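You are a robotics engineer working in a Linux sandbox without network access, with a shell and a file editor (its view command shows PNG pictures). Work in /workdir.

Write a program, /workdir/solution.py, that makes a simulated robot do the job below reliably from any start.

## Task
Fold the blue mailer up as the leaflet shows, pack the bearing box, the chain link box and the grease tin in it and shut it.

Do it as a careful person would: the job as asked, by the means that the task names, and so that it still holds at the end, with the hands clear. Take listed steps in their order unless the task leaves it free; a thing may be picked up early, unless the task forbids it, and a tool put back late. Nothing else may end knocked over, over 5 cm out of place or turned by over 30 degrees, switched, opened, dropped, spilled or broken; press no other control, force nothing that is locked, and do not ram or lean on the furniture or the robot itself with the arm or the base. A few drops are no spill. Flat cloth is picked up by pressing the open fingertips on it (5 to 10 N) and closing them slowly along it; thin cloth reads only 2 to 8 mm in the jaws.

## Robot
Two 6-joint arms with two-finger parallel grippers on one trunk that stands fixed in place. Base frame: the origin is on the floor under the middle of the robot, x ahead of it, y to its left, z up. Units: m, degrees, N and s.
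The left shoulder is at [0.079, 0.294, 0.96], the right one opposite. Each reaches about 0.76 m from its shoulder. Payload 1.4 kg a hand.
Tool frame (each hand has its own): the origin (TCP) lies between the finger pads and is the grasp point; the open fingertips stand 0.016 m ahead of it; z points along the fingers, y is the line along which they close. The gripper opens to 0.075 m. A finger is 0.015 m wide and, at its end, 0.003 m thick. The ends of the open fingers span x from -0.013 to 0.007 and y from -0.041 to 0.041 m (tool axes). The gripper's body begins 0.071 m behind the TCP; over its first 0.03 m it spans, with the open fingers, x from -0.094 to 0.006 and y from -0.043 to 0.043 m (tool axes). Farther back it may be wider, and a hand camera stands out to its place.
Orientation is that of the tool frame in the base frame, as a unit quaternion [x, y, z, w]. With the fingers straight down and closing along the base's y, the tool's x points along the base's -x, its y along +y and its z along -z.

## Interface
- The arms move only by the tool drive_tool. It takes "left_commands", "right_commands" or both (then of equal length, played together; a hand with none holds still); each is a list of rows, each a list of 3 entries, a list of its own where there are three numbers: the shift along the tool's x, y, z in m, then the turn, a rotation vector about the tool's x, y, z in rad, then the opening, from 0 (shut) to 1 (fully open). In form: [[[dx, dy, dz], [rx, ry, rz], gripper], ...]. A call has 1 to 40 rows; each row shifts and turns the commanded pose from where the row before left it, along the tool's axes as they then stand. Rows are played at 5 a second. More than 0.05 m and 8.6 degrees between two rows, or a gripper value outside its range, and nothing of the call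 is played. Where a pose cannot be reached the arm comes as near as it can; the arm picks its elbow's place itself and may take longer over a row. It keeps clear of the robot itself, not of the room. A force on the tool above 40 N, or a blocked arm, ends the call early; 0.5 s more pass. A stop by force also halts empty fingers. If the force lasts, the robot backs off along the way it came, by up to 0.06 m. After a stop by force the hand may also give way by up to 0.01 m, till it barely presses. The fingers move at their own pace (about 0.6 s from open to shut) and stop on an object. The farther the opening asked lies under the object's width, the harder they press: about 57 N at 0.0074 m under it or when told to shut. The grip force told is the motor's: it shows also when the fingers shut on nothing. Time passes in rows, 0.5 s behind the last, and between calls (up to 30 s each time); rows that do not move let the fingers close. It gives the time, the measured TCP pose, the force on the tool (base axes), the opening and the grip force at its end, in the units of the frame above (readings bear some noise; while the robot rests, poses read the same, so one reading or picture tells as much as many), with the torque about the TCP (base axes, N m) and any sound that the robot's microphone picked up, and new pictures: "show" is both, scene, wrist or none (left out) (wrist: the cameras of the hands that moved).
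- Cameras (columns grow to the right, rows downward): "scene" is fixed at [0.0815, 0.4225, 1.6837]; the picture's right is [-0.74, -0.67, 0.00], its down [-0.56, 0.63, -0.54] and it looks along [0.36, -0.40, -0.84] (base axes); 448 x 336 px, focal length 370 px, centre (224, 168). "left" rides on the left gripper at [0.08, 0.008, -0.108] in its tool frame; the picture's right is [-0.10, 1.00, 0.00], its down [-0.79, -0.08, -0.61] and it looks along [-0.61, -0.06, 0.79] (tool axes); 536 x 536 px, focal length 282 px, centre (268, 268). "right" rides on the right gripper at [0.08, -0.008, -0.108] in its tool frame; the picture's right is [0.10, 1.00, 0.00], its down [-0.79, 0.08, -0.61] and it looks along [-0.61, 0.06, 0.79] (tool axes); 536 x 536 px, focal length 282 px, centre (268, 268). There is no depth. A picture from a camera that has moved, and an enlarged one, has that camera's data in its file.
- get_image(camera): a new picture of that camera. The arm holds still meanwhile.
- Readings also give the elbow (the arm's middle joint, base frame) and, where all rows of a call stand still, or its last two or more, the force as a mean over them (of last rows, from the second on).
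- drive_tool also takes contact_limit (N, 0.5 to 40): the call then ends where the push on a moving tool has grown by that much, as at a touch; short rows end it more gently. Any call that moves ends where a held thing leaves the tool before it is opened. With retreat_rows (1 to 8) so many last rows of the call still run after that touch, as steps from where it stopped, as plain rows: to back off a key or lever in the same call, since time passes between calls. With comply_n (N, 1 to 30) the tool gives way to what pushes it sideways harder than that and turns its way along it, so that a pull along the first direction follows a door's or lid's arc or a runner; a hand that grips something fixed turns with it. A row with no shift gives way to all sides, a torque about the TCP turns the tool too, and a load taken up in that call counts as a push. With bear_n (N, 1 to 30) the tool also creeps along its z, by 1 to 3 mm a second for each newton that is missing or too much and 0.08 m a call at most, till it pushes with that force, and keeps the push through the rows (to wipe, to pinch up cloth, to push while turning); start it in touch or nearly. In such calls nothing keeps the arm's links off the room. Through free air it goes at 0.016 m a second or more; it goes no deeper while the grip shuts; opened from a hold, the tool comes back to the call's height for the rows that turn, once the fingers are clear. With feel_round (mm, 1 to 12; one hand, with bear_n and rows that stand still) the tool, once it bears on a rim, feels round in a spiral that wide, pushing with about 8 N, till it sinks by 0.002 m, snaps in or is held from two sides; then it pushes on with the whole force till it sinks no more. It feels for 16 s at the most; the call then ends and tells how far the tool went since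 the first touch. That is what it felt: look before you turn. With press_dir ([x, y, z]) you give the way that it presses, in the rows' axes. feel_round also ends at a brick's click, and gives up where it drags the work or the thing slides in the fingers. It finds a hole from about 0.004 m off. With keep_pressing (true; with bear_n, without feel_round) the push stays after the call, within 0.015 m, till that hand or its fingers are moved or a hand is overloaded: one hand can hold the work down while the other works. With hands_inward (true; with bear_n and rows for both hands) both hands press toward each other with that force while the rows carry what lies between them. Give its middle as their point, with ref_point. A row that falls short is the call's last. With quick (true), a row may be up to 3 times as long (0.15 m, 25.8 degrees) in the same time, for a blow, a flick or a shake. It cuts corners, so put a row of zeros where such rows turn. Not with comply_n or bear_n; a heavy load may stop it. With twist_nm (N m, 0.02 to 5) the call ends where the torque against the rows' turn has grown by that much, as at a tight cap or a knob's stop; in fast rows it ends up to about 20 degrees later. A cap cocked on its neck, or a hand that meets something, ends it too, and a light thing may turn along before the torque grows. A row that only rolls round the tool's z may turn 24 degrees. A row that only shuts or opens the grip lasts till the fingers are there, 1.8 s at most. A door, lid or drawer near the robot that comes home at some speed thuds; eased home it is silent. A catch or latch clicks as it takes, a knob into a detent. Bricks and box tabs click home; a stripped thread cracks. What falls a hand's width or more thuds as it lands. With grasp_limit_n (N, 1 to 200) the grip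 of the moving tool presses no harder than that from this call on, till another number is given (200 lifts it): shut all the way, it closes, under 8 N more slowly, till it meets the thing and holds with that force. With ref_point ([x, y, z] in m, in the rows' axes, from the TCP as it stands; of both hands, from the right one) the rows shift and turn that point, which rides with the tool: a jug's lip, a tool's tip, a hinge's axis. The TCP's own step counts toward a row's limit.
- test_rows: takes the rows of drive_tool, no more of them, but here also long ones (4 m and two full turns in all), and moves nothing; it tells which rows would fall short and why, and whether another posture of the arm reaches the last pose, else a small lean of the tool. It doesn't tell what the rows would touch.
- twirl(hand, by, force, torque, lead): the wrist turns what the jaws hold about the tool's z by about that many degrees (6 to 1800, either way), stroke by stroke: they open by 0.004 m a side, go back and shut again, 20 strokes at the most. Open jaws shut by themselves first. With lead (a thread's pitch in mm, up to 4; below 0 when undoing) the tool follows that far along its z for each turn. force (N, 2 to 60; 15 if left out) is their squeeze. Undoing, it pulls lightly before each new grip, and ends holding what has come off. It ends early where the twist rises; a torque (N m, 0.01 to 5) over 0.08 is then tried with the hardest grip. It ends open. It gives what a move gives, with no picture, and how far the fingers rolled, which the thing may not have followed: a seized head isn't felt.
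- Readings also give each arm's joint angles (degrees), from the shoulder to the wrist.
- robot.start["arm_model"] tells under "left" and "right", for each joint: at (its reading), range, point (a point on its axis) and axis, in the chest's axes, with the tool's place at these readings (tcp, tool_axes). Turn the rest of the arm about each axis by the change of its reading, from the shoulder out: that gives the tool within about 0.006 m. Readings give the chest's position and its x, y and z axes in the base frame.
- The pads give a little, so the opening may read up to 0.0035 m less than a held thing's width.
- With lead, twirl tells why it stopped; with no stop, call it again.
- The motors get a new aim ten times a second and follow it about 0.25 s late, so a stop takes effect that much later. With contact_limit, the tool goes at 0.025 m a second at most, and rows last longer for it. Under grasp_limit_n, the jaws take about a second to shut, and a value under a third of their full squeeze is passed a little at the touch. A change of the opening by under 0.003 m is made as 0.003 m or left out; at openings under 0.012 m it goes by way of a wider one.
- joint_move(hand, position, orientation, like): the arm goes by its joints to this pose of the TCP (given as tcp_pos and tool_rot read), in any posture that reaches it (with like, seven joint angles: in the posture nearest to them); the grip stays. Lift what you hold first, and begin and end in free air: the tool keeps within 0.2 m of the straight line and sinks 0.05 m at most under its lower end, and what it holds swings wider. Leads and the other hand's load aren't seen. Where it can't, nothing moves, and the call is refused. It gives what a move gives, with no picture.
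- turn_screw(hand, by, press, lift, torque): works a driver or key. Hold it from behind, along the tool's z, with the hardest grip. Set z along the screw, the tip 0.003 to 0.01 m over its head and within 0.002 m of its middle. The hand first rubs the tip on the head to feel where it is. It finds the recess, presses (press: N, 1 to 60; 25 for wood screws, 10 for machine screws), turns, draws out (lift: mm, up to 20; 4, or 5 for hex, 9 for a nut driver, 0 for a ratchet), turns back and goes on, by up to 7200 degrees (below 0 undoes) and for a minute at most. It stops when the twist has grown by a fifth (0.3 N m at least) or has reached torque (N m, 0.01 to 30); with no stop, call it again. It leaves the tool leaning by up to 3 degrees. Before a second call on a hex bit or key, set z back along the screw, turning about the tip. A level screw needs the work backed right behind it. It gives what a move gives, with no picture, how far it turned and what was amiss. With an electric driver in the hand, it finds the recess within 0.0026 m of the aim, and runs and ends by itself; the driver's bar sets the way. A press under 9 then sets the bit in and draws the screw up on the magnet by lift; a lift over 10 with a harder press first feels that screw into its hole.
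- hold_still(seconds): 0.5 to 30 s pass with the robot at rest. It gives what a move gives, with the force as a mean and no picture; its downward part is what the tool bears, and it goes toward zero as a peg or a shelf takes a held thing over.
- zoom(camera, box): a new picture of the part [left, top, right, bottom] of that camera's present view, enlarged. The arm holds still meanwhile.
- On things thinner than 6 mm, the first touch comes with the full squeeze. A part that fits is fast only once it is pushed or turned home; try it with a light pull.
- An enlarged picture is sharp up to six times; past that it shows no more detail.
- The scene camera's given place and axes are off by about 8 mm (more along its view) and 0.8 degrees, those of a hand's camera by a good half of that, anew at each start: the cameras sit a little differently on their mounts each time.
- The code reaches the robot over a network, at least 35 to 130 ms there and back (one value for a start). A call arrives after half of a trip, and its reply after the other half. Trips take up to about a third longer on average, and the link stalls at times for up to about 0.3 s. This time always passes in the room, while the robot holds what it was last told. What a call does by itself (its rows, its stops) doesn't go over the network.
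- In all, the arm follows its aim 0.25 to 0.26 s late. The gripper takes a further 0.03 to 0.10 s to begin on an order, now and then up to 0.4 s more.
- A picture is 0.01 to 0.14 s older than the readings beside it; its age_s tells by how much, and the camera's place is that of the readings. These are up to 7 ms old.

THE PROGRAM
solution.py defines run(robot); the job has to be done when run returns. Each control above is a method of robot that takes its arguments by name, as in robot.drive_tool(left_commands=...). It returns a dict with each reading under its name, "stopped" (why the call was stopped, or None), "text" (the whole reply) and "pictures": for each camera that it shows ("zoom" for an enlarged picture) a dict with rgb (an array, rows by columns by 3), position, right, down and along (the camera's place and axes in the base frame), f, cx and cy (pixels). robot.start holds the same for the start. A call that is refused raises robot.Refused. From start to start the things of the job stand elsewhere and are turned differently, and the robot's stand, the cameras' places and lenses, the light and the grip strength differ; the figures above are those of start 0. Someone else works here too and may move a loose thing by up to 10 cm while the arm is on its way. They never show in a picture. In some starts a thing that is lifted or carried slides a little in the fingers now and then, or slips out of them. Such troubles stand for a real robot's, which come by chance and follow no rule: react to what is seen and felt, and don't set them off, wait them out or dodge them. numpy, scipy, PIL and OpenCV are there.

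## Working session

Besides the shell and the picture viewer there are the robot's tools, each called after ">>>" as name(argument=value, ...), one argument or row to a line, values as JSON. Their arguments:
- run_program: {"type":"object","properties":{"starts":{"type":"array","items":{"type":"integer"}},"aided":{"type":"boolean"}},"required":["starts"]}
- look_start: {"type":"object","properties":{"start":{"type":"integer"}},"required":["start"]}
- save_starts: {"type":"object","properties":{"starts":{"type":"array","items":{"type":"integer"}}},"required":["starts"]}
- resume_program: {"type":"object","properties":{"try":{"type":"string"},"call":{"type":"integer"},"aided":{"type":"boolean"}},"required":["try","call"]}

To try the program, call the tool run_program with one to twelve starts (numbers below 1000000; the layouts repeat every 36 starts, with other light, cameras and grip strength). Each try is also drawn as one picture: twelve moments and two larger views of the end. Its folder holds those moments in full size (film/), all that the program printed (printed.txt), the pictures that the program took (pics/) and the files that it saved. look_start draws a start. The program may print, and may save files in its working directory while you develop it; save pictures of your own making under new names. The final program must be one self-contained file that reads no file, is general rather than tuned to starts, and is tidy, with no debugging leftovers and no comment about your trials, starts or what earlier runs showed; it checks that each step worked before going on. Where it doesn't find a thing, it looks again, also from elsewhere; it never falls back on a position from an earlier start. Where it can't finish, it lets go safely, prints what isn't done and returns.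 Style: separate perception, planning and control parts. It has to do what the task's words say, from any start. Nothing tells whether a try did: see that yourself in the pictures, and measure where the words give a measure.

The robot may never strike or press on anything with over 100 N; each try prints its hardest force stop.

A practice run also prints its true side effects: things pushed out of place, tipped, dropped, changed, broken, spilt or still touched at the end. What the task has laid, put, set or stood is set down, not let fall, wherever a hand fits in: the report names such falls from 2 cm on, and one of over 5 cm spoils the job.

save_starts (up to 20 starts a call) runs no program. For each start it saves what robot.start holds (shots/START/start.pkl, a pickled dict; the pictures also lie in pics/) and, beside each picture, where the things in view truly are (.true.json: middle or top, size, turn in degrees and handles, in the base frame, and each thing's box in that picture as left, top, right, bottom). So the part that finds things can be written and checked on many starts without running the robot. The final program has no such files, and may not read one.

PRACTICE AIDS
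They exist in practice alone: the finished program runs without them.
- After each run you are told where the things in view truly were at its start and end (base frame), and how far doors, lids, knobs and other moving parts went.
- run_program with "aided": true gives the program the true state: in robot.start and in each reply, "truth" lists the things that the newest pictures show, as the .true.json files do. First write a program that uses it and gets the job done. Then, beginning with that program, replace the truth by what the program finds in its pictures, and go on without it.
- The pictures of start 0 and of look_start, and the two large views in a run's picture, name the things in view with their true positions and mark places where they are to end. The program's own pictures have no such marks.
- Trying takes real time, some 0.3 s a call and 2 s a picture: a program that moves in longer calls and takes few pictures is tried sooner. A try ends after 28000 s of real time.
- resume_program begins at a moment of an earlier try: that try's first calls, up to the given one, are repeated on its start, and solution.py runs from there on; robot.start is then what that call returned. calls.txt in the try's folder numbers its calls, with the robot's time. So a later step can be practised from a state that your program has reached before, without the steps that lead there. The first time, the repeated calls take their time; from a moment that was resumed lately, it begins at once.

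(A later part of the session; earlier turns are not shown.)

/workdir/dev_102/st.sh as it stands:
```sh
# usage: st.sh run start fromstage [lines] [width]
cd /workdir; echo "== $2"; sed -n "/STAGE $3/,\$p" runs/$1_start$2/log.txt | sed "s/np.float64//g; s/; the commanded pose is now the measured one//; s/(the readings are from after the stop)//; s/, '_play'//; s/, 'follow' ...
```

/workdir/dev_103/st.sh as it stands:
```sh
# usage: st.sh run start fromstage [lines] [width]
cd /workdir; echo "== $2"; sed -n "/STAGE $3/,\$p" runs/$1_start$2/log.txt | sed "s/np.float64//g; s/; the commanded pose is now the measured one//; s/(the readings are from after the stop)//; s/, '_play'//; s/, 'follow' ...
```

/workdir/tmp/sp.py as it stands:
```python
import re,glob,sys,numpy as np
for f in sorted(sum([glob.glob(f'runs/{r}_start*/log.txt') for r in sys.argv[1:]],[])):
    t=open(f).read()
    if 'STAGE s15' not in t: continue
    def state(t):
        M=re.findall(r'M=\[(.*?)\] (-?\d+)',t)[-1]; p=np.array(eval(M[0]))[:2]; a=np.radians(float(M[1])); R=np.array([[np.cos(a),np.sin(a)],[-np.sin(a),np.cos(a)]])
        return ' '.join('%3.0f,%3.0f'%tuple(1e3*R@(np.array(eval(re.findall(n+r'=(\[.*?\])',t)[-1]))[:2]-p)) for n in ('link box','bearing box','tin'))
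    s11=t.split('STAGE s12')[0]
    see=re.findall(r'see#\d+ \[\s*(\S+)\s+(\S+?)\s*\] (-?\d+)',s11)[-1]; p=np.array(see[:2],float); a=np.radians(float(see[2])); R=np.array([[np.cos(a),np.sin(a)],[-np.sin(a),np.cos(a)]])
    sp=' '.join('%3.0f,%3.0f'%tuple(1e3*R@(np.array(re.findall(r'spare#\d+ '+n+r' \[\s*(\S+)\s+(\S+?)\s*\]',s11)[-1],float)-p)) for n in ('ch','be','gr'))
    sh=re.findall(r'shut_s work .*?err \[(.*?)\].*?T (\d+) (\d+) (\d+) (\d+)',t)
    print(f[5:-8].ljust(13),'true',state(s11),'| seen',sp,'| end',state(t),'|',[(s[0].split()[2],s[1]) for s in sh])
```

```bash
cd /workdir; cat dev/g_llid.py; python3 tmp/sp.py 107 108
```

```text
    # ---- the lid ----

    def bend_wing(self, side):
        """Pushed back by its wing, the right arm swerves toward the crease; so it has to allow for the lid's give."""
        wing, hand, give = sided("wing", side), HANDS[side < 0], 0.01 * (side < 0)
        for count in until(self.past(wing, 83), 5, f"the {wing} would not bend"):
            radius = 0.037 if count % 2 and self.mailer.angles[wing] < 65 else 0.041
            groups = [partial(steered_designs, partial(push_stroke, wing, side * along, radius, 168, 0.028, early, give=give))
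                      for early in (0.004, 0.008) for along in (-0.012, 0.005)]
            stroke = self.set_up(LID_PLACE, hand, groups, partial(front_clasps, -side, force=12))
            self.perform(hand, stroke, {"lid": 6, wing: 22})

    def set_up_lid(self, designs):
        return self.set_up(TUCK_PLACE, "right", [designs], steady_holds)

    def bend_tuck(self):
        for _ in until(self.past("tuck", 42), 4, "the tuck flap would not bend"):
            self.perform("right", self.set_up_lid(tuck_bend_designs()), {"lid": 10, "tuck": 12})

    def tuck_in(self):
        watch = {"lid": 12, "tuck": 12}
        stroke = self.begin("right", self.set_up_lid(lid_designs(tuck_in_stroke)), watch)
        self.play("right", stroke)
        self.rivals += [self.mailer.bent(bends) for bends in (
            {"lid": 54, "tuck": 60}, *({"lid": 76, "tuck": 100, wing: -15} for wing in WINGS))]
        self.play("right", shut_stroke(*stroke.design.args, self.mailer), "work", "leave")
        self.observe(watch, mover="right")

    def shut_lid(self):
        for _ in until(lambda: self.mailer.opening() < 4, 5, "the lid would not stay shut"):
            if min(self.mailer.angles[wing] for wing in WINGS) < 45:
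                raise JobFailed("a wing of the lid has stayed outside")
            if self.mailer.opening() < 22 and self.mailer.angles["tuck"] > 80:
                self.perform("right", self.set_up_lid(lid_designs(shut_stroke)), {"lid": 8, "tuck": 5})
            else:
                self.tuck_in()


def run(robot):
    job = Job(robot)
    try:
        job.work()
        for hand in HANDS:
            job.park(hand)
    except JobFailed as trouble:
        print(f"Stopped: {trouble}.")
        for name, _ in job.left_to_do:
            print("Not done:", name)
        with suppress(JobFailed):
            job.free_hands()
107_start101  true  -2, -3   2, 45   0,-50 | seen   1, -3   3, 45   4,-51 | end  -0, -2   4, 45   5,-51 | [('-6', '92')]
107_start109  true  -2,  0   2, 47   0,-47 | seen  -1,  0   1, 47   3,-48 | end  -1, -0  -3, 44   1,-47 | [('-8', '91')]
107_start111  true  -2,  0   2, 46   0,-52 | seen   1, -0   3, 46   4,-52 | end  -1, -0   3, 46   1,-53 | [('-7', '91')]
107_start112  true  -6, -1   4, 42  -1,-51 | seen  -3,  0   6, 43   4,-51 | end  -8,  1  -3, 43  -3,-50 | [('-7', '91')]
107_start115  true  -3, -2   4, 42   3,-50 | seen  -4,  1   2, 45   5,-51 | end  -4,  2   4, 46   4,-50 | [('-8', '91')]
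107_start118  true  -1,  0   3, 44   1,-51 | seen   0,  0   2, 44   5,-50 | end  -4,  1  -4, 45   1,-51 | [('-7', '92')]
107_start124  true  -3,  0   2, 43   2,-49 | seen  -1, -1   2, 44   5,-50 | end   6, -4  -0, 45   4,-50 | [('-7', '91')]
107_start131  true  -3, -2   2, 44   0,-50 | seen  -1, -1   3, 44   4,-49 | end   5, -5   2, 45   1,-49 | [('-7', '91')]
107_start134  true  -5, -1   5, 46   1,-51 | seen  -2,  2   5, 47   6,-49 | end   1, -2   4, 46   2,-50 | [('-7', '91')]
107_start88   true  -1, -3   3, 47   3,-46 | seen   0, -3   3, 48   4,-45 | end   6, -3   0, 50   1,-44 | [('-8', '91')]
107_start89   true  -3,  1   6, 45   4,-48 | seen  -4,  1   5, 45   2,-48 | end  -4, -0   3, 46   2,-57 | [('-8', '91')]
108_start120  true  -1, -2   1, 46   1,-51 | seen  -1,  0   1, 46   4,-49 | end  -2, -2  -0, 46   2,-51 | [('-7', '91')]
108_start144  true  -1,  2   3, 50   3,-45 | seen  -1,  0   5, 56   6,-47 | end  -2,  0   4, 56   2,-47 | [('6', '79'), ('7', '79'), ('7', '80')]
108_start146  true  -4, -2   1, 45  -1,-53 | seen  -3, -2   0, 46   4,-52 | end  -8, -8   2, 45   1,-53 | [('-7', '91')]
108_start149  true  -4, -3   5, 43   1,-50 | seen  -4, -2   4, 45   3,-50 | end  -4, -3   1, 41   2,-50 | [('-7', '91')]
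108_start150  true  -2, -1   5, 46   2,-49 | seen  -2,  0   4, 45   4,-50 | end  -2, -1   4, 46   2,-50 | [('-7', '91')]
108_start152  true  -3,  1   2, 50   0,-47 | seen  -2,  2   3, 50   5,-47 | end  -2, -2  -4, 45   2,-52 | [('-8', '91')]
108_start153  true  -2,  0   3, 47   1,-47 | seen  -3,  0   3, 46   3,-47 | end  -1, -0  -2, 43   4,-48 | [('-7', '91')]
108_start155  true  -1, -2   1, 47   0,-50 | seen   1, -1   3, 47   2,-50 | end   7, -4  -1, 49   1,-50 | [('-8', '91')]
108_start157  true  -4, -1   2, 47  -1,-48 | seen  -3, -2   2, 46   3,-51 | end  -4, -7   1, 47   2,-50 | [('-1', '85'), ('-7', '92')]
108_start158  true  -2,  0   3, 44   1,-53 | seen   1, -0   5, 45   5,-53 | end   1, -1   0, 46   2,-52 | [('-6', '92')]
108_start159  true  -4,  1   1, 45   2,-50 | seen  -2,  2   3, 45   4,-51 | end  -2,  2   1, 44   2,-51 | [('-8', '92')]
108_start162  true  -0, -1   2, 46   1,-47 | seen   1, -1   2, 47   2,-46 | end   4, -4  -2, 46   2,-47 | [('-6', '91')]
```

```bash
cd /workdir; cat dev/b_spares.py dev/e_tpack.py; cat tmp/sp.py; sh dev/st.sh 108 144 s11 80 200
```

```text
class Spare:
    """A thing to pack. Its frame has the origin under its middle; a box has a white label on part of its top."""

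    def __init__(self, name, colour, size, slot, label=None):
        self.name, self.colour, self.size, self.slot = name, colour, np.array(size) * MM, np.r_[slot, 0] * MM
        self.faces = label is not None
        half = self.size / 2
        outline = ([(x * half[0], y * half[1]) for x, y in ((1, 1), (-1, 1), (-1, -1), (1, -1))] if self.faces else
                   [(turn(EZ, angle) @ EX * half[0])[:2] for angle in range(0, 360, 15)])
        self.corners = np.array([(x, y, z) for x, y in outline for z in (0, self.size[2])])
        self.label = np.array([(x, min(y, (label or 0) * MM), self.size[2]) for x, y in outline])
        grid = np.mgrid[-1:1:9j, -1:1:9j].reshape(2, -1).T
        self.cloud = np.array([np.r_[p * (half[:2] - CARD / 2), z] for p in grid for z in (0.006, self.size[2] - CARD / 2)
                               if self.faces or p @ p < 1.1])

    def width(self, quarter):
        """Its width between fingers that are turned by this angle from closing along its y."""
        return self.size[int(quarter % 180 == 0)]


SPARE_LEVEL = BENCH + CARD
SPARES = [Spare("chain link box", "green", (60, 36, 17), (0, 0), -1),
          Spare("bearing box", "red", (46, 44, 17), (2, 48), -1),
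          Spare("grease tin", "yellow", (46, 46, 18), (2, -47))]




PACK_PLACES = [bench_place(*place) for place in ((0.37, 0.12, 0), (0.37, 0.15, 0), (0.345, 0.15, 0), (0.39, 0.13, 15),
                                                 (0.33, 0.17, -10), (0.35, 0.17, 20), (0.35, 0.185, 0))]
LOOKOUTS = [(0.41, -0.22), (0.36, -0.1), (0.4, -0.34), (0.5, -0.2), (0.3, -0.25), (0.3, 0.05)]


def overhead_posture(model, hand, target, space):
    """A posture from which the hand's camera looks steeply down at the target, or None."""
    for slant, lean, swing, height in product((20, 30), (0, 15, 28), (0, -30, 30, -60, 60), (0.29, 0.25, 0.33)):
        R = leaning(hand, target, lean, swing)
        sight = turn(EZ, heading(target - SHOULDERS[hand]) + swing) @ turn(EY, -slant) @ -EZ
        q = find_posture(model, at(R, target - height * sight, model.mount.p))
        if q is not None and joint_margin(model, q) > 5:
            if space.clearance(arm_spheres(model, q, FULL_GAP)) > 0.02:
                return q
    return None


def pack_stroke(spare, pose, quarter, lean, cant, yaw, mailer):
    """Takes a spare by two of its sides, and sets it down in its slot in the mailer.

    quarter: how the hand is turned on the spare; yaw: how it is turned in the mailer."""
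    grip = at(turn(EZ, quarter) @ turn(EX, -cant) @ turn(EY, -lean) @ DOWN, [0, 0, 0.0135], np.array([-0.002, 0, 0.008]))
    width = spare.width(quarter)
    taken, laid = pose @ grip, mailer.pose @ Pose(spare.slot, turn(EZ, yaw - quarter)) @ grip
    wide, loose = min(width + 0.022, FULL_GAP), width + 0.007

    def over_slot(height):
        """Higher up, the hand leans a little more, so as to stay within reach."""
        return Step(laid.shifted(height * EZ) @ Pose(R=turn(EY, -120 * max(0.0, height - 0.035))))

    stroke = Stroke(
        approach=[Step(taken.shifted(0.07 * EZ), gap=wide), Step(taken.shifted(0.028 * EZ))],
        grasp=[Step(taken, speed=0.025)] + [Step(taken, gap=width - 0.01)] * 14,
        lift=[Step(taken.shifted(0.01 * EZ), speed=0.02), Step(taken.shifted(0.1 * EZ))],
        carry=[over_slot(0.1)],
        lower=[over_slot(height) for height in (0.07, 0.035, 0.01)],
        lay=[Step(laid, speed=0.012), Step(laid, force=-1.5 * EZ)],
        leave=[Step(laid, gap=loose)] * 6 + [over_slot(0.035), over_slot(0.09)])
    if np.linalg.norm(pose.p - mailer.pose.p) > HALF_WIDTH:
        for step in stroke.parts["approach"] + stroke.parts["grasp"] + stroke.parts["lift"]:
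            step.berth = 0.018
    stroke.grips, stroke.width, stroke.load = dict.fromkeys(stroke.parts, 10), width, grip.inverse() @ spare.cloud[::5]
    return stroke


def pack_designs(spare, pose):
    """The middle spare is set down first, so only there have the fingers room on both its sides."""
    quarters = (0, 180, 90, 270) if spare.faces else range(0, 360, 30)
    ways = [(quarter, 6, 83) for quarter in quarters] if spare.slot[1] else [(0, 0, 0), (180, 0, 0)]
    leans = {-1: (17, 22, 12), 0: (31, 27, 23), 1: (22, 19, 25, 28)}[np.sign(spare.slot[1])]
    return [partial(pack_stroke, spare, pose, quarter, lean, cant, yaw) for lean in leans for quarter, cant, yaw in ways]
import re,glob,sys,numpy as np
for f in sorted(sum([glob.glob(f'runs/{r}_start*/log.txt') for r in sys.argv[1:]],[])):
    t=open(f).read()
    if 'STAGE s15' not in t: continue
    def state(t):
        M=re.findall(r'M=\[(.*?)\] (-?\d+)',t)[-1]; p=np.array(eval(M[0]))[:2]; a=np.radians(float(M[1])); R=np.array([[np.cos(a),np.sin(a)],[-np.sin(a),np.cos(a)]])
        return ' '.join('%3.0f,%3.0f'%tuple(1e3*R@(np.array(eval(re.findall(n+r'=(\[.*?\])',t)[-1]))[:2]-p)) for n in ('link box','bearing box','tin'))
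    s11=t.split('STAGE s12')[0]
    see=re.findall(r'see#\d+ \[\s*(\S+)\s+(\S+?)\s*\] (-?\d+)',s11)[-1]; p=np.array(see[:2],float); a=np.radians(float(see[2])); R=np.array([[np.cos(a),np.sin(a)],[-np.sin(a),np.cos(a)]])
    sp=' '.join('%3.0f,%3.0f'%tuple(1e3*R@(np.array(re.findall(r'spare#\d+ '+n+r' \[\s*(\S+)\s+(\S+?)\s*\]',s11)[-1],float)-p)) for n in ('ch','be','gr'))
    sh=re.findall(r'shut_s work .*?err \[(.*?)\].*?T (\d+) (\d+) (\d+) (\d+)',t)
    print(f[5:-8].ljust(13),'true',state(s11),'| seen',sp,'| end',state(t),'|',[(s[0].split()[2],s[1]) for s in sh])
== 144
STAGE s11 pack the spares #377 t1017
slide [0.37 0.12] 0 clasp outer_right 0.01 34 -1 m18
      #379 M=[0.376, 0.132, 0.742] 1 t0
  see#381 [0.366 0.127] 0 s0.95/199 
  spare#384 ch [ 0.457 -0.167] d[-16.  -5.] -2
  spare#384 be [ 0.496 -0.101] d[-15.  -2.] -0
  spare#384 gr [ 0.42  -0.228] d[-16.  -4.] 0
  spare#386 ch [ 0.459 -0.167] d[-14.  -5.] -1
  spare#386 be [ 0.498 -0.104] d[-13.  -5.] 0
  spare#386 gr [ 0.422 -0.228] d[-14.  -4.] 0
plan R pack chain link box 0 31 0 0 m23 
  spare#389 ch [ 0.46  -0.167] d[-13.  -5.] -1
      #391 chain link box=[0.471, -0.164, 0.849]
      #392 chain link box=[0.378, 0.127, 0.847]
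  see#394 [0.367 0.128] 0 s0.91/327 
      #395 chain link box=[0.373, 0.133, 0.76]
      #396 chain link box=[0.374, 0.134, 0.752]
   resync 398 right [ 0.   0.2 -2.2  0.7  0.1 -0.2] 
  spare#401 ch -
  spare#401 be [ 0.498 -0.103] d[-13.  -4.] -1
  spare#401 gr -
plan R pack bearing box 0 22 6 83 m9 
  spare#404 be [ 0.5   -0.105] d[-11.  -6.] -1
      #406 bearing box=[0.509, -0.099, 0.847]
      #407 bearing box=[0.371, 0.176, 0.841]
   resync 407 right [-0.3  0.1 -2.6  1.5 -0.1 -0.4] 
  see#411 [0.367 0.128] 0 s0.88/152 
      #412 bearing box=[0.378, 0.177, 0.767]
      #413 bearing box=[0.379, 0.186, 0.758] chain link box=[0.373, 0.143, 0.762]
      #414 chain link box=[0.372, 0.132, 0.751]
  spare#416 ch -
  spare#416 be -
  spare#416 gr [ 0.422 -0.227] d[-14.  -3.] 0
plan R pack grease tin 30 22 6 83 m2 
plan R pack grease tin 0 22 6 83 m2 
plan R pack grease tin 60 22 6 83 m3 
slide [0.37 0.15] 0 clasp outer_right 0.01 26 -1 m18
  see#418 [0.367 0.128] -0 s0.90/132 
      #421 M=[0.378, 0.144, 0.741] 1 t0 bearing box=[0.382, 0.2, 0.751] chain link box=[0.376, 0.144, 0.751]
  see#423 [0.367 0.14 ] -0 s0.90/210 
slide [0.37 0.15] 0 clasp outer_right 0.01 26 -1 m20
      #424 M=[0.38, 0.15, 0.741] 1 t0
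  see#426 [0.37  0.147] -0 s0.89/216 
      #427 chain link box=[0.379, 0.152, 0.751]
  spare#429 ch -
  spare#429 be -
  spare#429 gr [ 0.421 -0.227] d[-15.  -3.] 0
plan R pack grease tin 300 22 6 83 m5 
  spare#432 gr [ 0.422 -0.228] d[-14.  -4.] 0
      #434 grease tin=[0.435, -0.226, 0.848]
      #435 grease tin=[0.38, 0.1, 0.848]
  see#438 [0.372 0.149] 0 s0.85/245 
      #439 grease tin=[0.384, 0.104, 0.76]
      #440 grease tin=[0.384, 0.105, 0.752]
   resync 443 left [-0.6  0.9 -2.3  1.4 -0.2  0.1] 
  spare#446 ch [0.371 0.151] d[-7. -1.] -1
  spare#446 be [0.377 0.207] d[-8. -1.] -0
  spare#446 gr [0.378 0.104] d[-5.  0.] 0
  see#447 [0.372 0.151] -0 s0.91/195 
STAGE s12 bend the lids right wing #447 t1207
plan R push wing_right 0.012 0.041 168 0.028 0.004 z[ 0.1 0.8 -0.6] z[ 0.5 0.5 -0.7] m17 
plan L clasp front 0.05 -35 1 m17 
slide [0.398 0.11 ] 0 clasp outer_right 0.01 42 -1 m22
  see#450 [0.374 0.147] -0 s0.86/161 
      #453 M=[0.398, 0.121, 0.741] 2 t0 bearing box=[0.401, 0.178, 0.751] chain link box=[0.396, 0.121, 0.751] grease tin=[0.402, 0.074, 0.752]
  see#455 [0.391 0.117] 2 s0.93/218 
slide [0.398 0.11 ] 0 clasp outer_right 0.01 26 -1 m21
      #456 M=[0.404, 0.114, 0.742] 1 t0
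  see#458 [0.396 0.11 ] 1 s0.82/218 
plan R push wing_right 0.012 0.041 168 0.028 0.004 z[ 0.1 0.8 -0.6] z[ 0.5 0.5 -0.7] m17 
plan L clasp front 0.05 -35 1 m17 
      #459 bearing box=[0.408, 0.169, 0.751]
      #460 chain link box=[0.402, 0.112, 0.751] grease tin=[0.407, 0.065, 0.752]
  see#460 [0.396 0.108] 1 s0.85/121 
  see#465 [0.394 0.112] 1 s0.95/177 
      #468 wingR=170
      #469 wingR=91
  see#471 [0.394 0.109] 0 s0.80/324 wingR=46(91) lid=-2 [wingR]
  see#471 [0.394 0.109] 0 s0.80/325 wingR=47(91) lid=-2 [wingR]
  see#471 [0.394 0.109] 0 s0.82/316 wingR=51(91) lid=-2 [wingR]
```

```bash
cd /workdir; cat dev/g_job.py
```

```text
# =============================================================================
# The job
# =============================================================================

class Worker:
    """What is known of the bench, and the ways to move about, look and hold the mailer."""

    def __init__(self, robot):
        self.body = Body(robot)
        self.arms = self.body.arms
        self.mailer, self.locked = None, {}
        self.rivals = []                # other shapes that the mailer may have till it is seen well
        self.resting = None             # the shape that it should spring to if it were let go
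        self.busy = "left", {}          # the hand that worked last, and the creases that it worked on
        self.spares, self.tray = {}, {}
        self.bench = Room()
        self.chance = np.random.default_rng(0)

    # ---- moving about ----

    def room(self, without=()):
        spares = {spare: pose for spare, pose in self.spares.items() if spare not in without}
        return Room(self.bench.front, list(self.tray.values()), spares)

    def space(self, hand):
        shapes = [self.mailer, *self.rivals] if self.mailer else [Mailer(SIDE_PLACE)]
        return Space(np.vstack([shape.cloud() for shape in shapes]), self.arms[other(hand)].spheres(), self.room())

    def go(self, hand, posture, gap=None, rest=4, **more):
        """Takes an arm through free space to a posture; if it comes to rest well off it, its command is set anew."""
        arm = self.arms[hand]
        for again in (False, True):
            if arm.astray or again:
                self.body.resync(hand)
            route = find_route(arm.model, arm.aim, posture, max(arm.gap, gap or 0.0), self.space(hand), **more)
            self.body.follow({hand: arm.joint_track(route, gap)}, rest=rest)
            if rest < 3 or np.abs(arm.aim - arm.q).max() < np.radians(2):
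                break
        if rest > 2:
            arm.learn_lag()

    def let_go(self, hand):
        """Takes the pressure off a hand that holds the mailer, and lifts it."""
        arm = self.arms[hand]
        if arm.hold:
            pose, clasps, arm.hold = arm.goal(), arm.hold.clasps, None
            if clasps:
                rise = max(0.045, BENCH + 0.08 - (pose @ TIP)[2])
                away = [Step(pose, gap=self.body.gap(hand) + 0.008)] * 5 + [Step(pose.shifted(rise * EZ), gap=0.032)]
            else:
                away = [Step(pose.shifted(0.045 * EZ))]
            self.body.move(hand, [Step(pose, force=arm.force / 2), Step(pose), *away], rest=4)

    def park(self, hand):
        self.let_go(hand)
        if not np.allclose(self.arms[hand].aim, PARKED[hand]):
            self.go(hand, PARKED[hand], rest=1)

    def back_off(self, hand):
        """From wherever a stroke was cut short, takes the force off and draws the hand out by the freest way."""
        arm, space = self.arms[hand], self.space(hand)
        if arm.hold and not arm.astray:
            return self.let_go(hand)
        if arm.force.any() and not arm.astray:
            self.body.move(hand, [Step(arm.goal())] * 3)
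        spheres, back = arm_spheres(arm.model, arm.q, arm.gap), -arm.pose().R[:, 2]
        if space.clearance(spheres) < 0.025:
            ways = [0.075 * unit(share * back + (1 - share) * EZ) for share in (0.0, 0.5, 1.0)]
            self.body.withdraw(hand, max(ways, key=lambda way: sum(
                min(0.01, space.clearance(spheres + np.r_[k * way, 0])) for k in np.linspace(0.2, 1, 5))))

    def free_hands(self):
        """Gets both hands clear after a step has been cut short."""
        hands = self.busy[0], other(self.busy[0])
        for hand in hands:
            self.back_off(hand)
        for hand in hands:
            self.body.resync(hand)
        for hand in hands:
            self.park(hand)

    # ---- looking ----

    def unlocked(self, spread):
        spread = {name: 2.5 for name, angle in self.mailer.angles.items() if abs(angle) > 5} | spread
        return {name: width for name, width in spread.items() if name not in self.locked}

    def sight(self, views, spread):
        """The best fit near the expected shape or a rival; failing that, with wider creases or at another place."""
        seen = max((track_mailer(views, shape, spread) for shape in (self.mailer, *self.rivals)), key=lambda s: s.merit)
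        wide = {name: 40 for name in seen.unsure(spread) if spread.get(name, 0) > 6}
        if wide:
            widely = track_mailer(views, self.mailer, spread | wide)
            seen = widely if widely.merit > seen.merit and widely.share() > seen.share() else seen
        if seen.share() < 0.45:
            guess = search_mailer([*views, self.body.look("scene")], self.mailer)
            seen = max(seen, track_mailer(views, guess, spread), key=lambda s: s.merit)
        return seen

    def observe(self, watch=(), mover=None):
        """Fits the mailer to new pictures; while it is in doubt, the mover looks from elsewhere.

        watch: the creases that may have changed, and by about how many degrees; from 20 on, one look is not trusted."""
        spread, views = self.unlocked(dict(watch)), [self.body.look(hand) for hand in HANDS]
        seen = self.sight(views, spread)
        doubts = seen.unsure(spread)
        doubts += [name for name, width in spread.items() if name not in doubts
                   and (width >= 20 or abs(seen.mailer.angles[name] - self.mailer.angles[name]) > 5 + width)]
        for _ in range(2):
            if not doubts or mover is None:
                break
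            self.rivals.append(seen.mailer)
            posture = viewing_posture(self.arms[mover].model, views[HANDS.index(mover)], mover, seen.mailer,
                                      [name for name in doubts if name != "floor"], self.space(mover), self.chance)
            if posture is not None:
                self.go(mover, posture)
                views.append(self.body.look(mover))
                seen = self.sight(views, spread)
                doubts = seen.unsure(spread)
        if seen.is_lost():
            raise JobFailed("the mailer is not to be seen")
        self.mailer, self.rivals = seen.mailer, []

    def glance(self, hands, watch=()):
        """Brings the mailer up to date if these cameras show it well."""
        spread = self.unlocked(dict.fromkeys(watch, 3))
        seen = track_mailer([self.body.look(hand) for hand in hands], self.mailer, spread)
        if seen.is_lost():
            raise JobFailed("the mailer has moved")
        if "floor" not in seen.unsure(spread):
            self.mailer = seen.mailer

    # ---- strokes ----

    def plan(self, hand, *groups, others=NO_SPHERES):
        stroke = choose_from_groups(self.arms[hand].model, self.mailer, groups, spaces(self.mailer, self.bench, others))
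        if stroke is None:
            raise JobFailed(f"the {hand} hand has no room to work")
        return stroke

    def plan_pair(self, mailer, hand, groups, holds, margin):
        """A stroke of this hand and a hold of the other one that keeps out of its way, or None."""
        work = choose_from_groups(self.arms[hand].model, mailer, groups, spaces(mailer, self.bench), margin)
        if work is None:
            return None
        helper, space_at = self.arms[other(hand)], spaces_beside(mailer, self.bench, work)
        if helper.hold and mailer is self.mailer:
            kept = Stroke(helper.hold.handled, brace=[Step(helper.goal(), helper.gap, bracing(work.push(), -14))])
            kept.rate(helper.model, space_at)
            if kept.merit > 5:
                return work, kept
        hold = choose_from_groups(helper.model, mailer, holds(work.push()), space_at, margin=8)
        return hold and (work, hold)

    def set_up(self, place, hand, groups, holds, margin=4):
        """Plans a stroke, if it can with this margin, has the other hand hold the mailer for it, and returns it.

        If the mailer does not stand well for that, it is first slid to the place, or to a better one near by."""
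        place = on_bench(place, self.bench)
        for moves in range(4):
            options = [self.mailer] if is_near(self.mailer.pose, place, 0.035, 12) else []
            options += [self.mailer.placed(pose) for pose in places_around(place)
                        if not is_near(self.mailer.pose, pose, 0.006, 2)]
            best = -np.inf, None, None
            for mailer in [option for option in options if option.pose.p[0] > self.bench.front + 0.04]:
                stays = mailer is self.mailer
                if not (stays or self.plan_move(mailer, mailer.pose)):
                    continue
                if pair := self.plan_pair(mailer, hand, groups, holds, margin):
                    merit = min(pair[0].merit + 4 - margin, pair[1].merit) + (3 + moves) * stays
                    best = max(best, (merit, mailer, pair), key=lambda option: option[0])
                    if merit > 6:
                        break
            _, mailer, pair = best
            if mailer is self.mailer:
                self.hold(other(hand), pair[1])
                return pair[0]
            if mailer is None:
                break
            self.place(mailer.pose)
        raise JobFailed(f"the {hand} hand has no room to work")

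    def prepare(self, hand, stroke, watch=()):
        """Goes to the stroke's beginning, looks again, and fits the stroke to the mailer as it then stands."""
        self.let_go(hand)
        self.go(hand, stroke.postures[0], stroke.steps()[0].gap)
        self.glance([hand], watch)
        return drawn_up(stroke.design, self.mailer)

    def play(self, hand, stroke, *parts):
        """Does these parts of a stroke, or all of them."""
        for name in parts or stroke.parts:
            steps = stroke.parts[name]
            self.body.move(hand, steps, rest={"leave": 4, "approach": 2}.get(name, 1), grasp_limit_n=stroke.grips.get(name, 25))
            if name == "approach":
                self.body.settle(hand)
            self.mailer = self.mailer.bent(next((step.bends for step in steps[::-1] if step.bends), {}))

    def begin(self, hand, stroke, watch):
        stroke = self.prepare(hand, stroke, watch)
        self.busy, self.rivals, self.resting = (hand, watch), [self.mailer], self.mailer
        return stroke

    def perform(self, hand, stroke, watch):
        self.play(hand, self.begin(hand, stroke, watch))
        self.observe(watch, mover=hand)
        self.resting = None

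    def take_hold(self, hand, stroke, watch=()):
        self.play(hand, self.prepare(hand, stroke, watch), *(name for name in stroke.parts if name not in ("brace", "slide", "leave")))
        self.arms[hand].hold = stroke

    def hold(self, hand, stroke):
        if "press" not in stroke.parts:
            return self.body.move(hand, [Step(self.arms[hand].goal(), force=-14 * EZ)])
        self.let_go(hand)
        if sphere_distances(stroke.swept(), self.arms[other(hand)].spheres()).min() < 0.03:
            self.park(other(hand))
        self.take_hold(hand, stroke)

    # ---- moving the mailer ----

    def plan_move(self, mailer, goal):
        """The strokes that slide the mailer to the goal, or None: the right hand's on a wall
        once one is finished, and till then both hands' on flat card."""
        if mailer.is_rolled(-1):
            groups = {"right": side_clasps(-1, force=2, goal=goal) + front_clasps(-1, force=2, goal=goal)}
        else:
            groups = {hand: [press_designs(hand, drag_spots(side_of(hand), mailer), force=8, goal=goal)] for hand in HANDS[::-1]}
        strokes, taken = {}, NO_SPHERES
        for hand in groups:
            strokes[hand] = choose_from_groups(self.arms[hand].model, mailer, groups[hand], spaces(mailer, self.bench, taken))
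            if strokes[hand] is None:
                return None
            taken = strokes[hand].spheres[0]
        return strokes

    def pull(self, hand, spot, goal):
        """The steps by which a pressing hand drags its spot along to the goal; None if it is off the spot or lacks room."""
        arm = self.arms[hand]
        steps = drag_steps(arm.goal(), spot, 8, self.mailer.pose, goal)
        stroke = Stroke(drag=steps, leave=[Step(steps[-1].pose.shifted(0.045 * EZ))])
        stroke.rate(arm.model, lambda *_: Space(np.zeros((0, 3))))
        if stroke.merit > 0 and np.linalg.norm(arm.goal() @ TIP - self.mailer.pose @ spot) < 0.028:
            return steps
        return None

    def drag(self, strokes, goal):
        """Both hands press on the mailer and slide it to the goal."""
        for hand in HANDS:
            self.let_go(hand)
        for hand, stroke in strokes.items():
            self.go(hand, stroke.postures[0], 0.0)
        planned = self.mailer.pose
        self.observe()
        if not is_near(self.mailer.pose, planned, 0.015, 5):
            return
        for part in ("approach", "press"):
            self.body.move_both({hand: stroke.design(self.mailer).parts[part] for hand, stroke in strokes.items()})
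        for _ in range(4):
            pulls = {hand: self.pull(hand, stroke.design.args[1], goal) for hand, stroke in strokes.items()}
            if is_near(self.mailer.pose, goal, 0.004, 1.5) or not all(pulls.values()):
                break
            self.body.move_both(pulls, rest=3)
            self.mailer = self.mailer.placed(goal)
            self.observe()
        for hand, stroke in strokes.items():
            self.arms[hand].hold = stroke
            self.let_go(hand)

    def slide(self, strokes, goal):
        """The right hand takes a wall and slides the mailer to the goal."""
        arm = self.arms["right"]
        self.park("left")
        if not (arm.hold and arm.hold.clasps and arm.hold.handled == strokes["right"].handled):
            self.take_hold("right", strokes["right"])
        self.body.move("right", slide_steps(arm.goal(), self.mailer.pose, goal), rest=4)
        self.mailer = self.mailer.placed(goal)
        self.observe()

    def place(self, goal):
        """Slides the mailer to the goal, in several pulls where one will not do."""
        for _ in range(7):
            most = min(1.0, 35 / max(self.mailer.pose.gap(goal)[1], 1))
            for share in (1, 0.6, 0.3):
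                stop = self.mailer.pose.toward(goal, most * share)
                if strokes := self.plan_move(self.mailer, stop):
                    break
            else:
                raise JobFailed("the hands cannot reach the mailer to slide it")
            (self.slide if self.mailer.is_rolled(-1) else self.drag)(strokes, stop)
            if is_near(self.mailer.pose, goal, 0.01, 3):
                return
        raise JobFailed("the mailer would not slide into place")


def until(done, tries, complaint):
    """Counts the tries of a step till it is done."""
    for count in range(tries + 1):
        if done():
            return
        if count == tries:
            raise JobFailed(complaint)
        yield count


class Job(Worker):
    """The steps of the leaflet, and the packing."""

    TRIES = 6

    def __init__(self, robot):
        super().__init__(robot)
        self.left_to_do = self.steps()

    def steps(self):
        return [
            ("find the blank", self.calibrate),
            *((f"raise the {wall} wall", partial(self.raise_wall, wall)) for wall in WALL_PLACES),
            *((f"fold in the {HANDS[side < 0]} {wall} ear", partial(self.fold_ear, wall, side)) for wall, side in EAR_PLACES),
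            *((f"raise the {HANDS[side < 0]} side wall", partial(self.raise_side, side)) for side in (1, -1)),
            *((f"roll in the {HANDS[side < 0]} side wall", partial(self.close_side, side)) for side in (-1, 1)),
            ("pack the spares", self.pack_all),
            *((f"bend the lid's {HANDS[side < 0]} wing", partial(self.bend_wing, side)) for side in (-1, 1)),
            ("bend the tuck flap", self.bend_tuck),
            ("shut the lid", self.shut_lid)]

    def work(self):
        while self.left_to_do:
            self.attempt(self.left_to_do[0][1])
            self.left_to_do.pop(0)

    def attempt(self, step):
        """Does a step; whenever it fails, frees the hands, looks again and starts it over."""
        for tries in range(self.TRIES):
            try:
                if tries:
                    self.recover()
                return step()
            except JobFailed:
                if tries == self.TRIES - 1:
                    raise

    def past(self, crease, angle):
        return lambda: self.mailer.angles[crease] > angle

    def recover(self):
        if self.resting:
            self.mailer, self.rivals = self.resting.placed(self.mailer.pose), [self.mailer]
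        self.free_hands()
        if self.mailer:
            hand, watch = self.busy
            self.observe(dict.fromkeys(watch, 12), mover=hand)
        self.resting = None

    def find_blank(self):
        """The flat blank's pose; if the first pictures do not show it, the hands look down on the bench."""
        views = [self.body.look(camera) for camera in ("scene", *HANDS)]
        for hand in (*HANDS, None):
            if blank := locate_flat_blank(views, BENCH + CARD):
                return blank
            if hand:
                self.park(other(hand))
                posture = overhead_posture(self.arms[hand].model, hand, SIDE_PLACE.p + 0.06 * EX, self.space(hand))
                if posture is not None:
                    self.go(hand, posture, FULL_GAP)
                views = [self.body.look(camera) for camera in ("scene", hand)]
        raise JobFailed("the blank is not to be seen")

    def calibrate(self):
        """Swings the right arm in from the rack, finds the flat blank, and measures both arms against it."""
        self.mailer, right = None, self.arms["right"]
        if right.aim[0] < 0:
            self.body.follow({"right": right.joint_track([np.r_[0, right.aim[1:]]])})
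        blank = self.find_blank()
        calibration = Calibration({hand: arm.model for hand, arm in self.arms.items()}, blank)
        self.body.look_at_blank("scene", blank)
        survey = []
        for hand, count in (("right", 8), ("left", 8), ("right", 1)):
            arm, views = self.arms[hand], []
            self.park(other(hand))
            for posture in survey_postures(arm.model, hand, calibration.blank, count, self.chance):
                self.go(hand, posture, FULL_GAP)
                views.append(self.body.look_at_blank(hand, calibration.blank))
                survey.append((views[-1], arm.model, arm.q.copy(), arm.way.copy()))
                shows = calibration.add(hand, *survey[-1][2:], views[-1])
            if len(views) > 4:
                calibration.add_fingertips(hand, views)
        if not (calibration.is_sound() and shows):
            raise JobFailed("the pictures of the blank do not agree")
        front = find_bench_front([view.taken_from(model.camera(q, way), view.blockers) for view, model, q, way in survey])
        self.mailer, self.bench = Mailer(calibration.blank), Room(front or min(0.345, calibration.blank.p[0] - 0.1))

    # ---- the front and the back wall ----

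    def raise_wall(self, wall):
        """The wall's left ear is lifted off the bench, and the wall is turned up by it; it is bent
        over so far that it springs back to nearly upright."""
        ear, outward, overbend = sided("ear_" + wall, 1), 1 if wall == "back" else -1, 159
        for _ in until(self.past(wall, {"back": 83, "front": 76}[wall]), 8, f"the {wall} wall would not stand up"):
            now, ear_now = self.mailer.angles[wall], self.mailer.angles[ear]
            overbend = min(overbend + 2 * (now > 70), 164)
            spots, watch = [(0, -190), (16, -190)], {wall: 8, ear: 15, sided("ear_" + wall, -1): 12}
            if now < 12 and ear_now < 25:
                groups, spots, watch = [ear_lifts(wall)], [(x, -185) for x in (16 * outward, 0, 16)], {ear: 15}
            elif wall == "front" and now > 35 and ear_now < 22:
                groups = tip_over_plans(14 + 1.5 * (overbend - 159))
            else:
                groups = [designs for top, designs in carry_plans(wall, overbend) if rest_angle(top) > now - 5]
            self.perform("left", self.set_up(WALL_PLACES[wall], "left", groups, press_holds("right", spots)), watch)

    def fold_ear(self, wall, side):
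        ear, hand = sided("ear_" + wall, side), HANDS[side < 0]
        watch = {wall: 4, ear: 15} | ({sided("wing", side): 8} if wall == "back" else {})
        lean = 42 if ear == "ear_back_right" else 0         # the far-stretched arm keeps well under the lid's wing
        for _ in until(self.past(ear, 80), 4, f"the {ear} would not fold in"):
            down = -np.sign(self.mailer.crease(ear)[1][2])
            groups = [partial(steered_designs, partial(push_stroke, ear, down * lower, 0.044, 166, 0.03, early), lean=lean)
                      for lower, early in ((0.012, 0.004), (0.012, 0.007), (0.012, 0.01), (0.0, 0.01))]
            holds = press_holds(other(hand), [(x, -190 * side) for x in (0, 16)])
            self.perform(hand, self.set_up(EAR_PLACES[wall, side], hand, groups, holds, margin=9), watch)

    # ---- the side walls ----

    def set_up_side(self, side, groups, **more):
        """The other hand holds the mailer by its own side wall once that is finished, and till then by the floor."""
        if self.mailer.is_rolled(-side):
            holds = partial(side_clasps, -side, force=14)
        else:
            holds = press_holds(HANDS[side > 0], floor_spots(-side))
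        return self.set_up(SIDE_PLACE, HANDS[side < 0], groups, holds, **more)

    def raise_side(self, side):
        outer, inner = curled(side, 0, 0)
        for count in until(self.past(outer, 25), 12, f"the {outer} wall would not rise"):
            lifted = self.mailer.angles[outer] + self.mailer.angles[inner] > 3.2
            groups = side_raises(side) if lifted else side_lifts(side, 0.7 * count)
            self.perform(HANDS[side < 0], self.set_up_side(side, groups), {outer: 10, inner: 8, sided("ear_back", side): 8})

    def straighten(self, wall, side):
        """Folding the ears leaves their wall leaning out; drawn upright once, it stays so."""
        hand, watch = HANDS[side < 0], dict.fromkeys((wall, sided("ear_" + wall, side)), 6)
        for _ in range(3):
            if self.mailer.angles[wall] > 83.5:
                return
            self.perform(hand, self.set_up_side(side, ear_draws(wall, side)), watch)

    def roll_side(self, side):
        hand, groups = HANDS[side < 0], [side_rolls(side)]
        self.raise_side(side)
        if self.locked:
            stroke = self.set_up_side(side, groups, margin=8)
        else:
            self.straighten("back", -side)
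            self.let_go(other(hand))
            stroke = self.set_up(SIDE_PLACE, hand, groups, partial(corner_clasps, -side), margin=8)
        stroke = self.begin(hand, stroke, [*curled(side, 0, 0), "front", "back", *ears_of(1), *ears_of(-1)])
        self.resting = self.resting.bent(curled(side, 53, 104) | dict.fromkeys(ears_of(side), 87))
        self.play(hand, stroke, "approach", "sweep", "lower")
        if self.arms[hand].sunk() < -0.012:
            raise JobFailed("the inner wall would not go down")
        self.play(hand, stroke, "pinch", "reopen", "nip")
        for _ in range(2):
            if self.body.gap(hand) > 0.011:         # the tabs have stuck on the floor, short of their slots
                self.play(hand, stroke, "reopen", "pinch", "reopen", "nip")
        self.play(hand, stroke, "iron", "relax", "leave")

    def seat_side(self, side, force):
        hand = HANDS[side < 0]
        stroke = self.plan(hand, seat_designs(side, force), others=self.arms[other(hand)].spheres())
        self.play(hand, self.prepare(hand, stroke))

    def has_clicked(self, side):
        """Whether both tabs have been heard; if not, it looks whether the side has sprung open again."""
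        if self.body.clicks < 2:
            self.rivals = [self.resting.placed(self.mailer.pose)]
            self.observe(dict.fromkeys((*curled(side, 0, 0), "front", "back"), 6), mover=HANDS[side < 0])
        return self.body.clicks >= 2

    def close_side(self, side):
        """Rolls the inner wall down till both its tabs have clicked into the floor, pushing harder each time."""
        outer, inner = curled(side, 0, 0)
        for count in until(lambda: self.body.clicks >= 2, 4, f"the tabs of the {inner} wall would not click home"):
            self.roll_side(side)
            if not self.has_clicked(side) and self.mailer.angles[outer] > 78:
                self.seat_side(side, min(22 + 3 * count, 28))
                self.has_clicked(side)
        self.lock_side(side)

    def lock_side(self, side):
        self.locked |= curled(side, 90, 180) | dict.fromkeys(ears_of(side), 90)
        self.mailer, self.rivals, self.resting = self.mailer.bent({"front": 88, "back": 88} | self.locked), [], None
        self.observe(dict.fromkeys(ears_of(-side), 6))
        self.body.clicks = 0
```

```bash
cd /workdir; cat dev/e_ulid.py; sh dev/st.sh 108 144 s15 60 220
```

```text
LID_PLACE, TUCK_PLACE = bench_place(0.398, 0.11, 0), bench_place(0.385, 0.12, -21)
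TUCK_CREASE = PANELS["tuck"].hinge[0]
WINGS = sided("wing", 1), sided("wing", -1)


def through(points, pace):
    """Pairs of angles along straight lines through these points."""
    return [np.array(a) + k * np.subtract(b, a) for a, b in zip(points, points[1:])
            for k in np.linspace(0, 1, 2 + int(np.abs(np.subtract(b, a)).max() / pace))[1:]]


def tuck_bend_stroke(along, slant, flip, top, back, mailer):
    """Pinches the tuck flap from above and turns it over, while the lid leans back by so much."""
    now, lid = mailer.angles["tuck"], mailer.angles["lid"]
    grip = at(tool_axes(turn(EZ, -slant) @ -EX, flip * EY), [TUCK_CREASE + 0.024, along, -CARD / 2])

    def held(angle, **more):
        bends = {"tuck": angle, "lid": lid - back * np.clip((angle - 60) / (top - 60), 0, 1)}
        return Step(mailer.bent(bends).panels["tuck"] @ grip, bends=bends, **more)

    start, last = held(now), held(rest_angle(top))
    out = Pose(-(0.016 + 0.033 / np.cos(np.radians(slant))) * EZ)
    return Stroke(
        handled=("tuck",),
        approach=[Step(start.pose @ out @ Pose(-0.01 * EZ), gap=0.03), Step(start.pose @ out)],
        grasp=[start] + [Step(start.pose, gap=0.0)] * 6,
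        work=[held(angle) for angle in np.linspace(now, top, 12)[1:]] + [held(top)],
        back=[held(angle) for angle in np.linspace(top, last.bends["tuck"], 6)[1:]],
        release=[Step(last.pose, gap=0.03)] * 3,
        leave=[Step(last.pose @ out, bends=last.bends)])


def tuck_bend_designs():
    return [partial(tuck_bend_stroke, along, slant, flip, top, back)
            for top, back in ((120, 22), (112, 28)) for slant in (36, 44, 28)
            for along in (0.0, -0.02, 0.02) for flip in (-1, 1)]


def astride_lid(mailer, opening, angle, lean, tilt, flip):
    """The bends for this opening and angle of the tuck flap, and for jaws astride the crease
    between the two: their orientation, their lower corner, and the way from the near finger to the far one."""
    R, corner = pusher(mailer.pose.R[:, 0], lean, tilt, flip)
    bends = {"lid": 180 - mailer.angles["back"] - opening, "tuck": angle}
    return bends, R, corner * [1, 0, 1], R[:, 1] * np.sign(corner[1])


def tuck_in_stroke(along, lean, flip, mailer):
    """The near fingertip, on the tuck flap, lowers the lid and pushes the flap in over the
    front wall; the far one, on the lid, then sends it down behind that wall."""
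    def step(opening, angle, radius, tilt, down=0.0, behind=0.0, **more):
        bends, R, corner, across = astride_lid(mailer, opening, angle, lean, tilt, flip)
        shape = mailer.bent(bends)
        lid, point = shape.panels["lid"], shape.panels["tuck"] @ [TUCK_CREASE + radius, along, -CARD - behind]
        depth = (point - lid @ [TUCK_CREASE, along, -CARD]) @ lid.R[:, 2]
        gap = np.clip(depth / max(-across @ lid.R[:, 2], 0.1), 0.02, 0.068)
        levers = [np.cross(axis, point - hinge) for hinge, axis in map(shape.crease, bends)]
        force = np.linalg.pinv(levers) @ [spring_moment(name, bends[name], mailer.angles[name]) for name in bends]
        return Step(at(R, point + across * gap / 2, corner), gap=gap, bends=bends,
                    force=force * (behind == 0) - down * EZ, **more)

    now, opening = mailer.angles["tuck"], mailer.opening()
    bent, start = max(now + 14, 76), step(opening, now, 0.038, 0, behind=0.012)
    lowered, over, inside = (42, bent, 0.038, 0, 0), (37, 119, 0.03, 26, 0), (17, 110, 0.022, 28, 3)
    return Stroke(
        handled=("lid", "tuck"),
        approach=[Step(start.pose.shifted(0.015 * EZ), gap=start.gap), start],
        work=[step(opening, now, 0.038, 0)]
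        + [step(*angles, 0.038, 0) for angles in through([(opening, now), (max(opening - 8, 42), bent), (42, bent)], 8)]
        + [step(*state, speed=0.02) for state in through([lowered, (39, 100, 0.034, 14, 0), over], 6)],
        insert=[step(*state, speed=0.02) for state in through([over, inside], 5)])


def shut_stroke(along, lean, flip, mailer):
    """The far fingertip presses the lid home, while the near one goes down outside the front wall."""
    def step(opening, tilt, force, behind=0.0, **more):
        bends, R, corner, across = astride_lid(mailer, opening, 90 + opening / 2, lean, tilt, flip)
        lid = mailer.bent(bends).panels["lid"]
        return Step(at(R, lid @ [0.202, along, -CARD - behind] - across * 0.028, corner),
                    gap=0.056, bends=bends, force=force * lid.R[:, 2], **more)

    opening = np.clip(mailer.opening(), 0, 20)
    return Stroke(
        handled=("lid", "tuck"),
        approach=[step(opening, 20, 0, 0.04), step(opening, 20, 0, 0.01)],
        work=[step(opening, 20, 3, speed=0.02)] + [step(opening * k, 14, 4, speed=0.02) for k in (0.65, 0.3, 0)]
        + [step(0, 14, force) for force in (7, 10, 13, 14, 14)],
        leave=[step(0, 14, force, behind) for force, behind in ((7, 0), (0, 0), (0, 0.01), (0, 0.1))])


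def lid_designs(stroke):
    return [partial(stroke, along, lean, flip) for along in (-0.01, -0.03, 0.01) for lean in (40, 32, 46) for flip in (-1, 1)]


def steady_stroke(side, along, lean, tilt, flip, mailer, force, push):
    """The shut fingertips press on the top of a side wall, outside the lid's way."""
    wall = Swing(mailer, sided("outer", side), side * along)
    R, corner = pusher(-wall.out, lean, tilt, flip)
    top = at(R, wall.point(90, 0.0635, 0.0025), corner * [1, 0, 1])
    return Stroke(
        handled=side_panels(side),
        approach=[Step(top @ Pose(-0.04 * EZ), gap=0.0), Step(top.shifted(0.008 * EZ))],
        press=[Step(top, speed=0.015)] + [Step(top, force=-force * k * EZ) for k in (0.25, 0.5, 0.75, 1)],
        brace=[Step(top, force=bracing(push, -force))])


def steady_holds(push):
    return [[partial(steady_stroke, 1, along, lean, tilt, flip, force=16, push=push)
             for along in (0.0, 0.015, -0.015) for tilt in (26, 32) for lean in (0, 12, 24) for flip in (-1, 1)]]


== 144
STAGE s15 shut the lid #530 t1504
plan R tuck_in -0.01 40 -1 m27 
  see#533 [0.39  0.118] -22 s0.94/87 [floor]
      #535 lid=31 tuck=69
     > tuck_i work [28, 76] err [ 1 -2 -2] F [2 3 3] g42.8/0 | T 31 69 93 91 91
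      #536 lid=51 tuck=92
     > tuck_i work [51, 95] err [-1  1 -1] F [0 4 2] g47.3/1 | T 51 92 93 91 91
      #537 lid=56 tuck=118
     > tuck_i work [53, 119] err [-1 -1 -5] F [-6 -2  3] g33.8/2 | T 56 118 93 91 91
      #538 lid=67 tuck=125
     > tuck_i insert [73, 110] err [ 9 -6  5] F [-5  1  9] g36.2/5 | T 67 125 93 91 91
      #539 lid=79 tuck=99
     > shut_s work [90, 90] err [6 3 6] F [-1 -1 13] g56.2/1 | T 79 99 93 91 91
     > shut_s leave [90, 90] err [ 0 -3 -6] F [-1 -1 -2] g56.0/0 | T 79 99 93 91 91
  see#542 [0.391 0.117] -22 s0.86/390 lid=91(79) tuck=90(99) [lid, tuck]
  see#542 [0.391 0.116] -22 s0.66/367 lid=-10(79) tuck=56(99) [lid, tuck]
  see#542 [0.392 0.117] -22 s0.91/361 lid=78 tuck=94(99) 
  see#542 [0.392 0.117] -22 s0.79/456 lid=84(79) tuck=107(99) wingL=-15(93) 
  see#542 [0.392 0.117] -22 s0.85/407 lid=78 tuck=106(99) wingR=-15(91) 
  see#544 [0.392 0.117] -22 s0.86/454 lid=85(79) tuck=90(99) 
  see#544 [0.391 0.117] -22 s0.64/475 lid=19(79) tuck=52(99) [lid, tuck]
  see#544 [0.392 0.117] -22 s0.87/493 lid=78 tuck=94(99) 
  see#544 [0.392 0.117] -22 s0.80/561 lid=78 tuck=106(99) wingL=-14(93) 
  see#544 [0.392 0.117] -22 s0.79/570 lid=78 tuck=106(99) wingR=-15(91) [tuck]
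  see#544 [0.392 0.117] -22 s0.79/569 lid=78 tuck=106(99) wingR=-15(91) [tuck]
plan R shut -0.01 40 -1 m40 
  see#547 [0.392 0.117] -22 s0.89/159 tuck=96(99) 
     > shut_s work [89, 90] err [6 2 7] F [-2  0 14] g56.2/0 | T 79 98 93 91 91
     > shut_s leave [89, 90] err [ 0 -2 -3] F [ 0  0 -2] g56.0/0 | T 79 99 93 91 91
  see#552 [0.392 0.116] -22 s0.88/450 lid=88(79) tuck=90(99) [tuck]
  see#552 [0.392 0.115] -22 s0.88/435 lid=88(79) tuck=96(99) [tuck]
  see#554 [0.393 0.119] -22 s0.93/526 lid=80 tuck=96(99) 
  see#554 [0.393 0.119] -22 s0.93/543 lid=79 tuck=102(99) 
  see#554 [0.393 0.119] -22 s0.94/487 lid=80 tuck=93(99) 
plan R shut -0.01 40 -1 m40 
  see#557 [0.391 0.117] -21 s0.93/153 tuck=102(99) [floor]
     > shut_s work [89, 90] err [3 2 7] F [-1  0 14] g56.2/1 | T 80 98 93 91 91
     > shut_s leave [89, 90] err [-1 -1 -3] F [-1  0 -2] g56.0/0 | T 79 98 93 91 91
  see#562 [0.392 0.117] -22 s0.87/444 lid=90(79) tuck=90(98) [tuck]
  see#562 [0.392 0.117] -22 s0.91/409 lid=79 tuck=103(98) 
  see#564 [0.393 0.118] -22 s0.86/548 lid=90(79) tuck=90(99) [tuck]
  see#564 [0.393 0.118] -22 s0.88/583 lid=86(79) tuck=103(99) 
  see#564 [0.393 0.118] -22 s0.87/542 lid=90(79) tuck=90(99) [tuck]
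END #567 t1654
```

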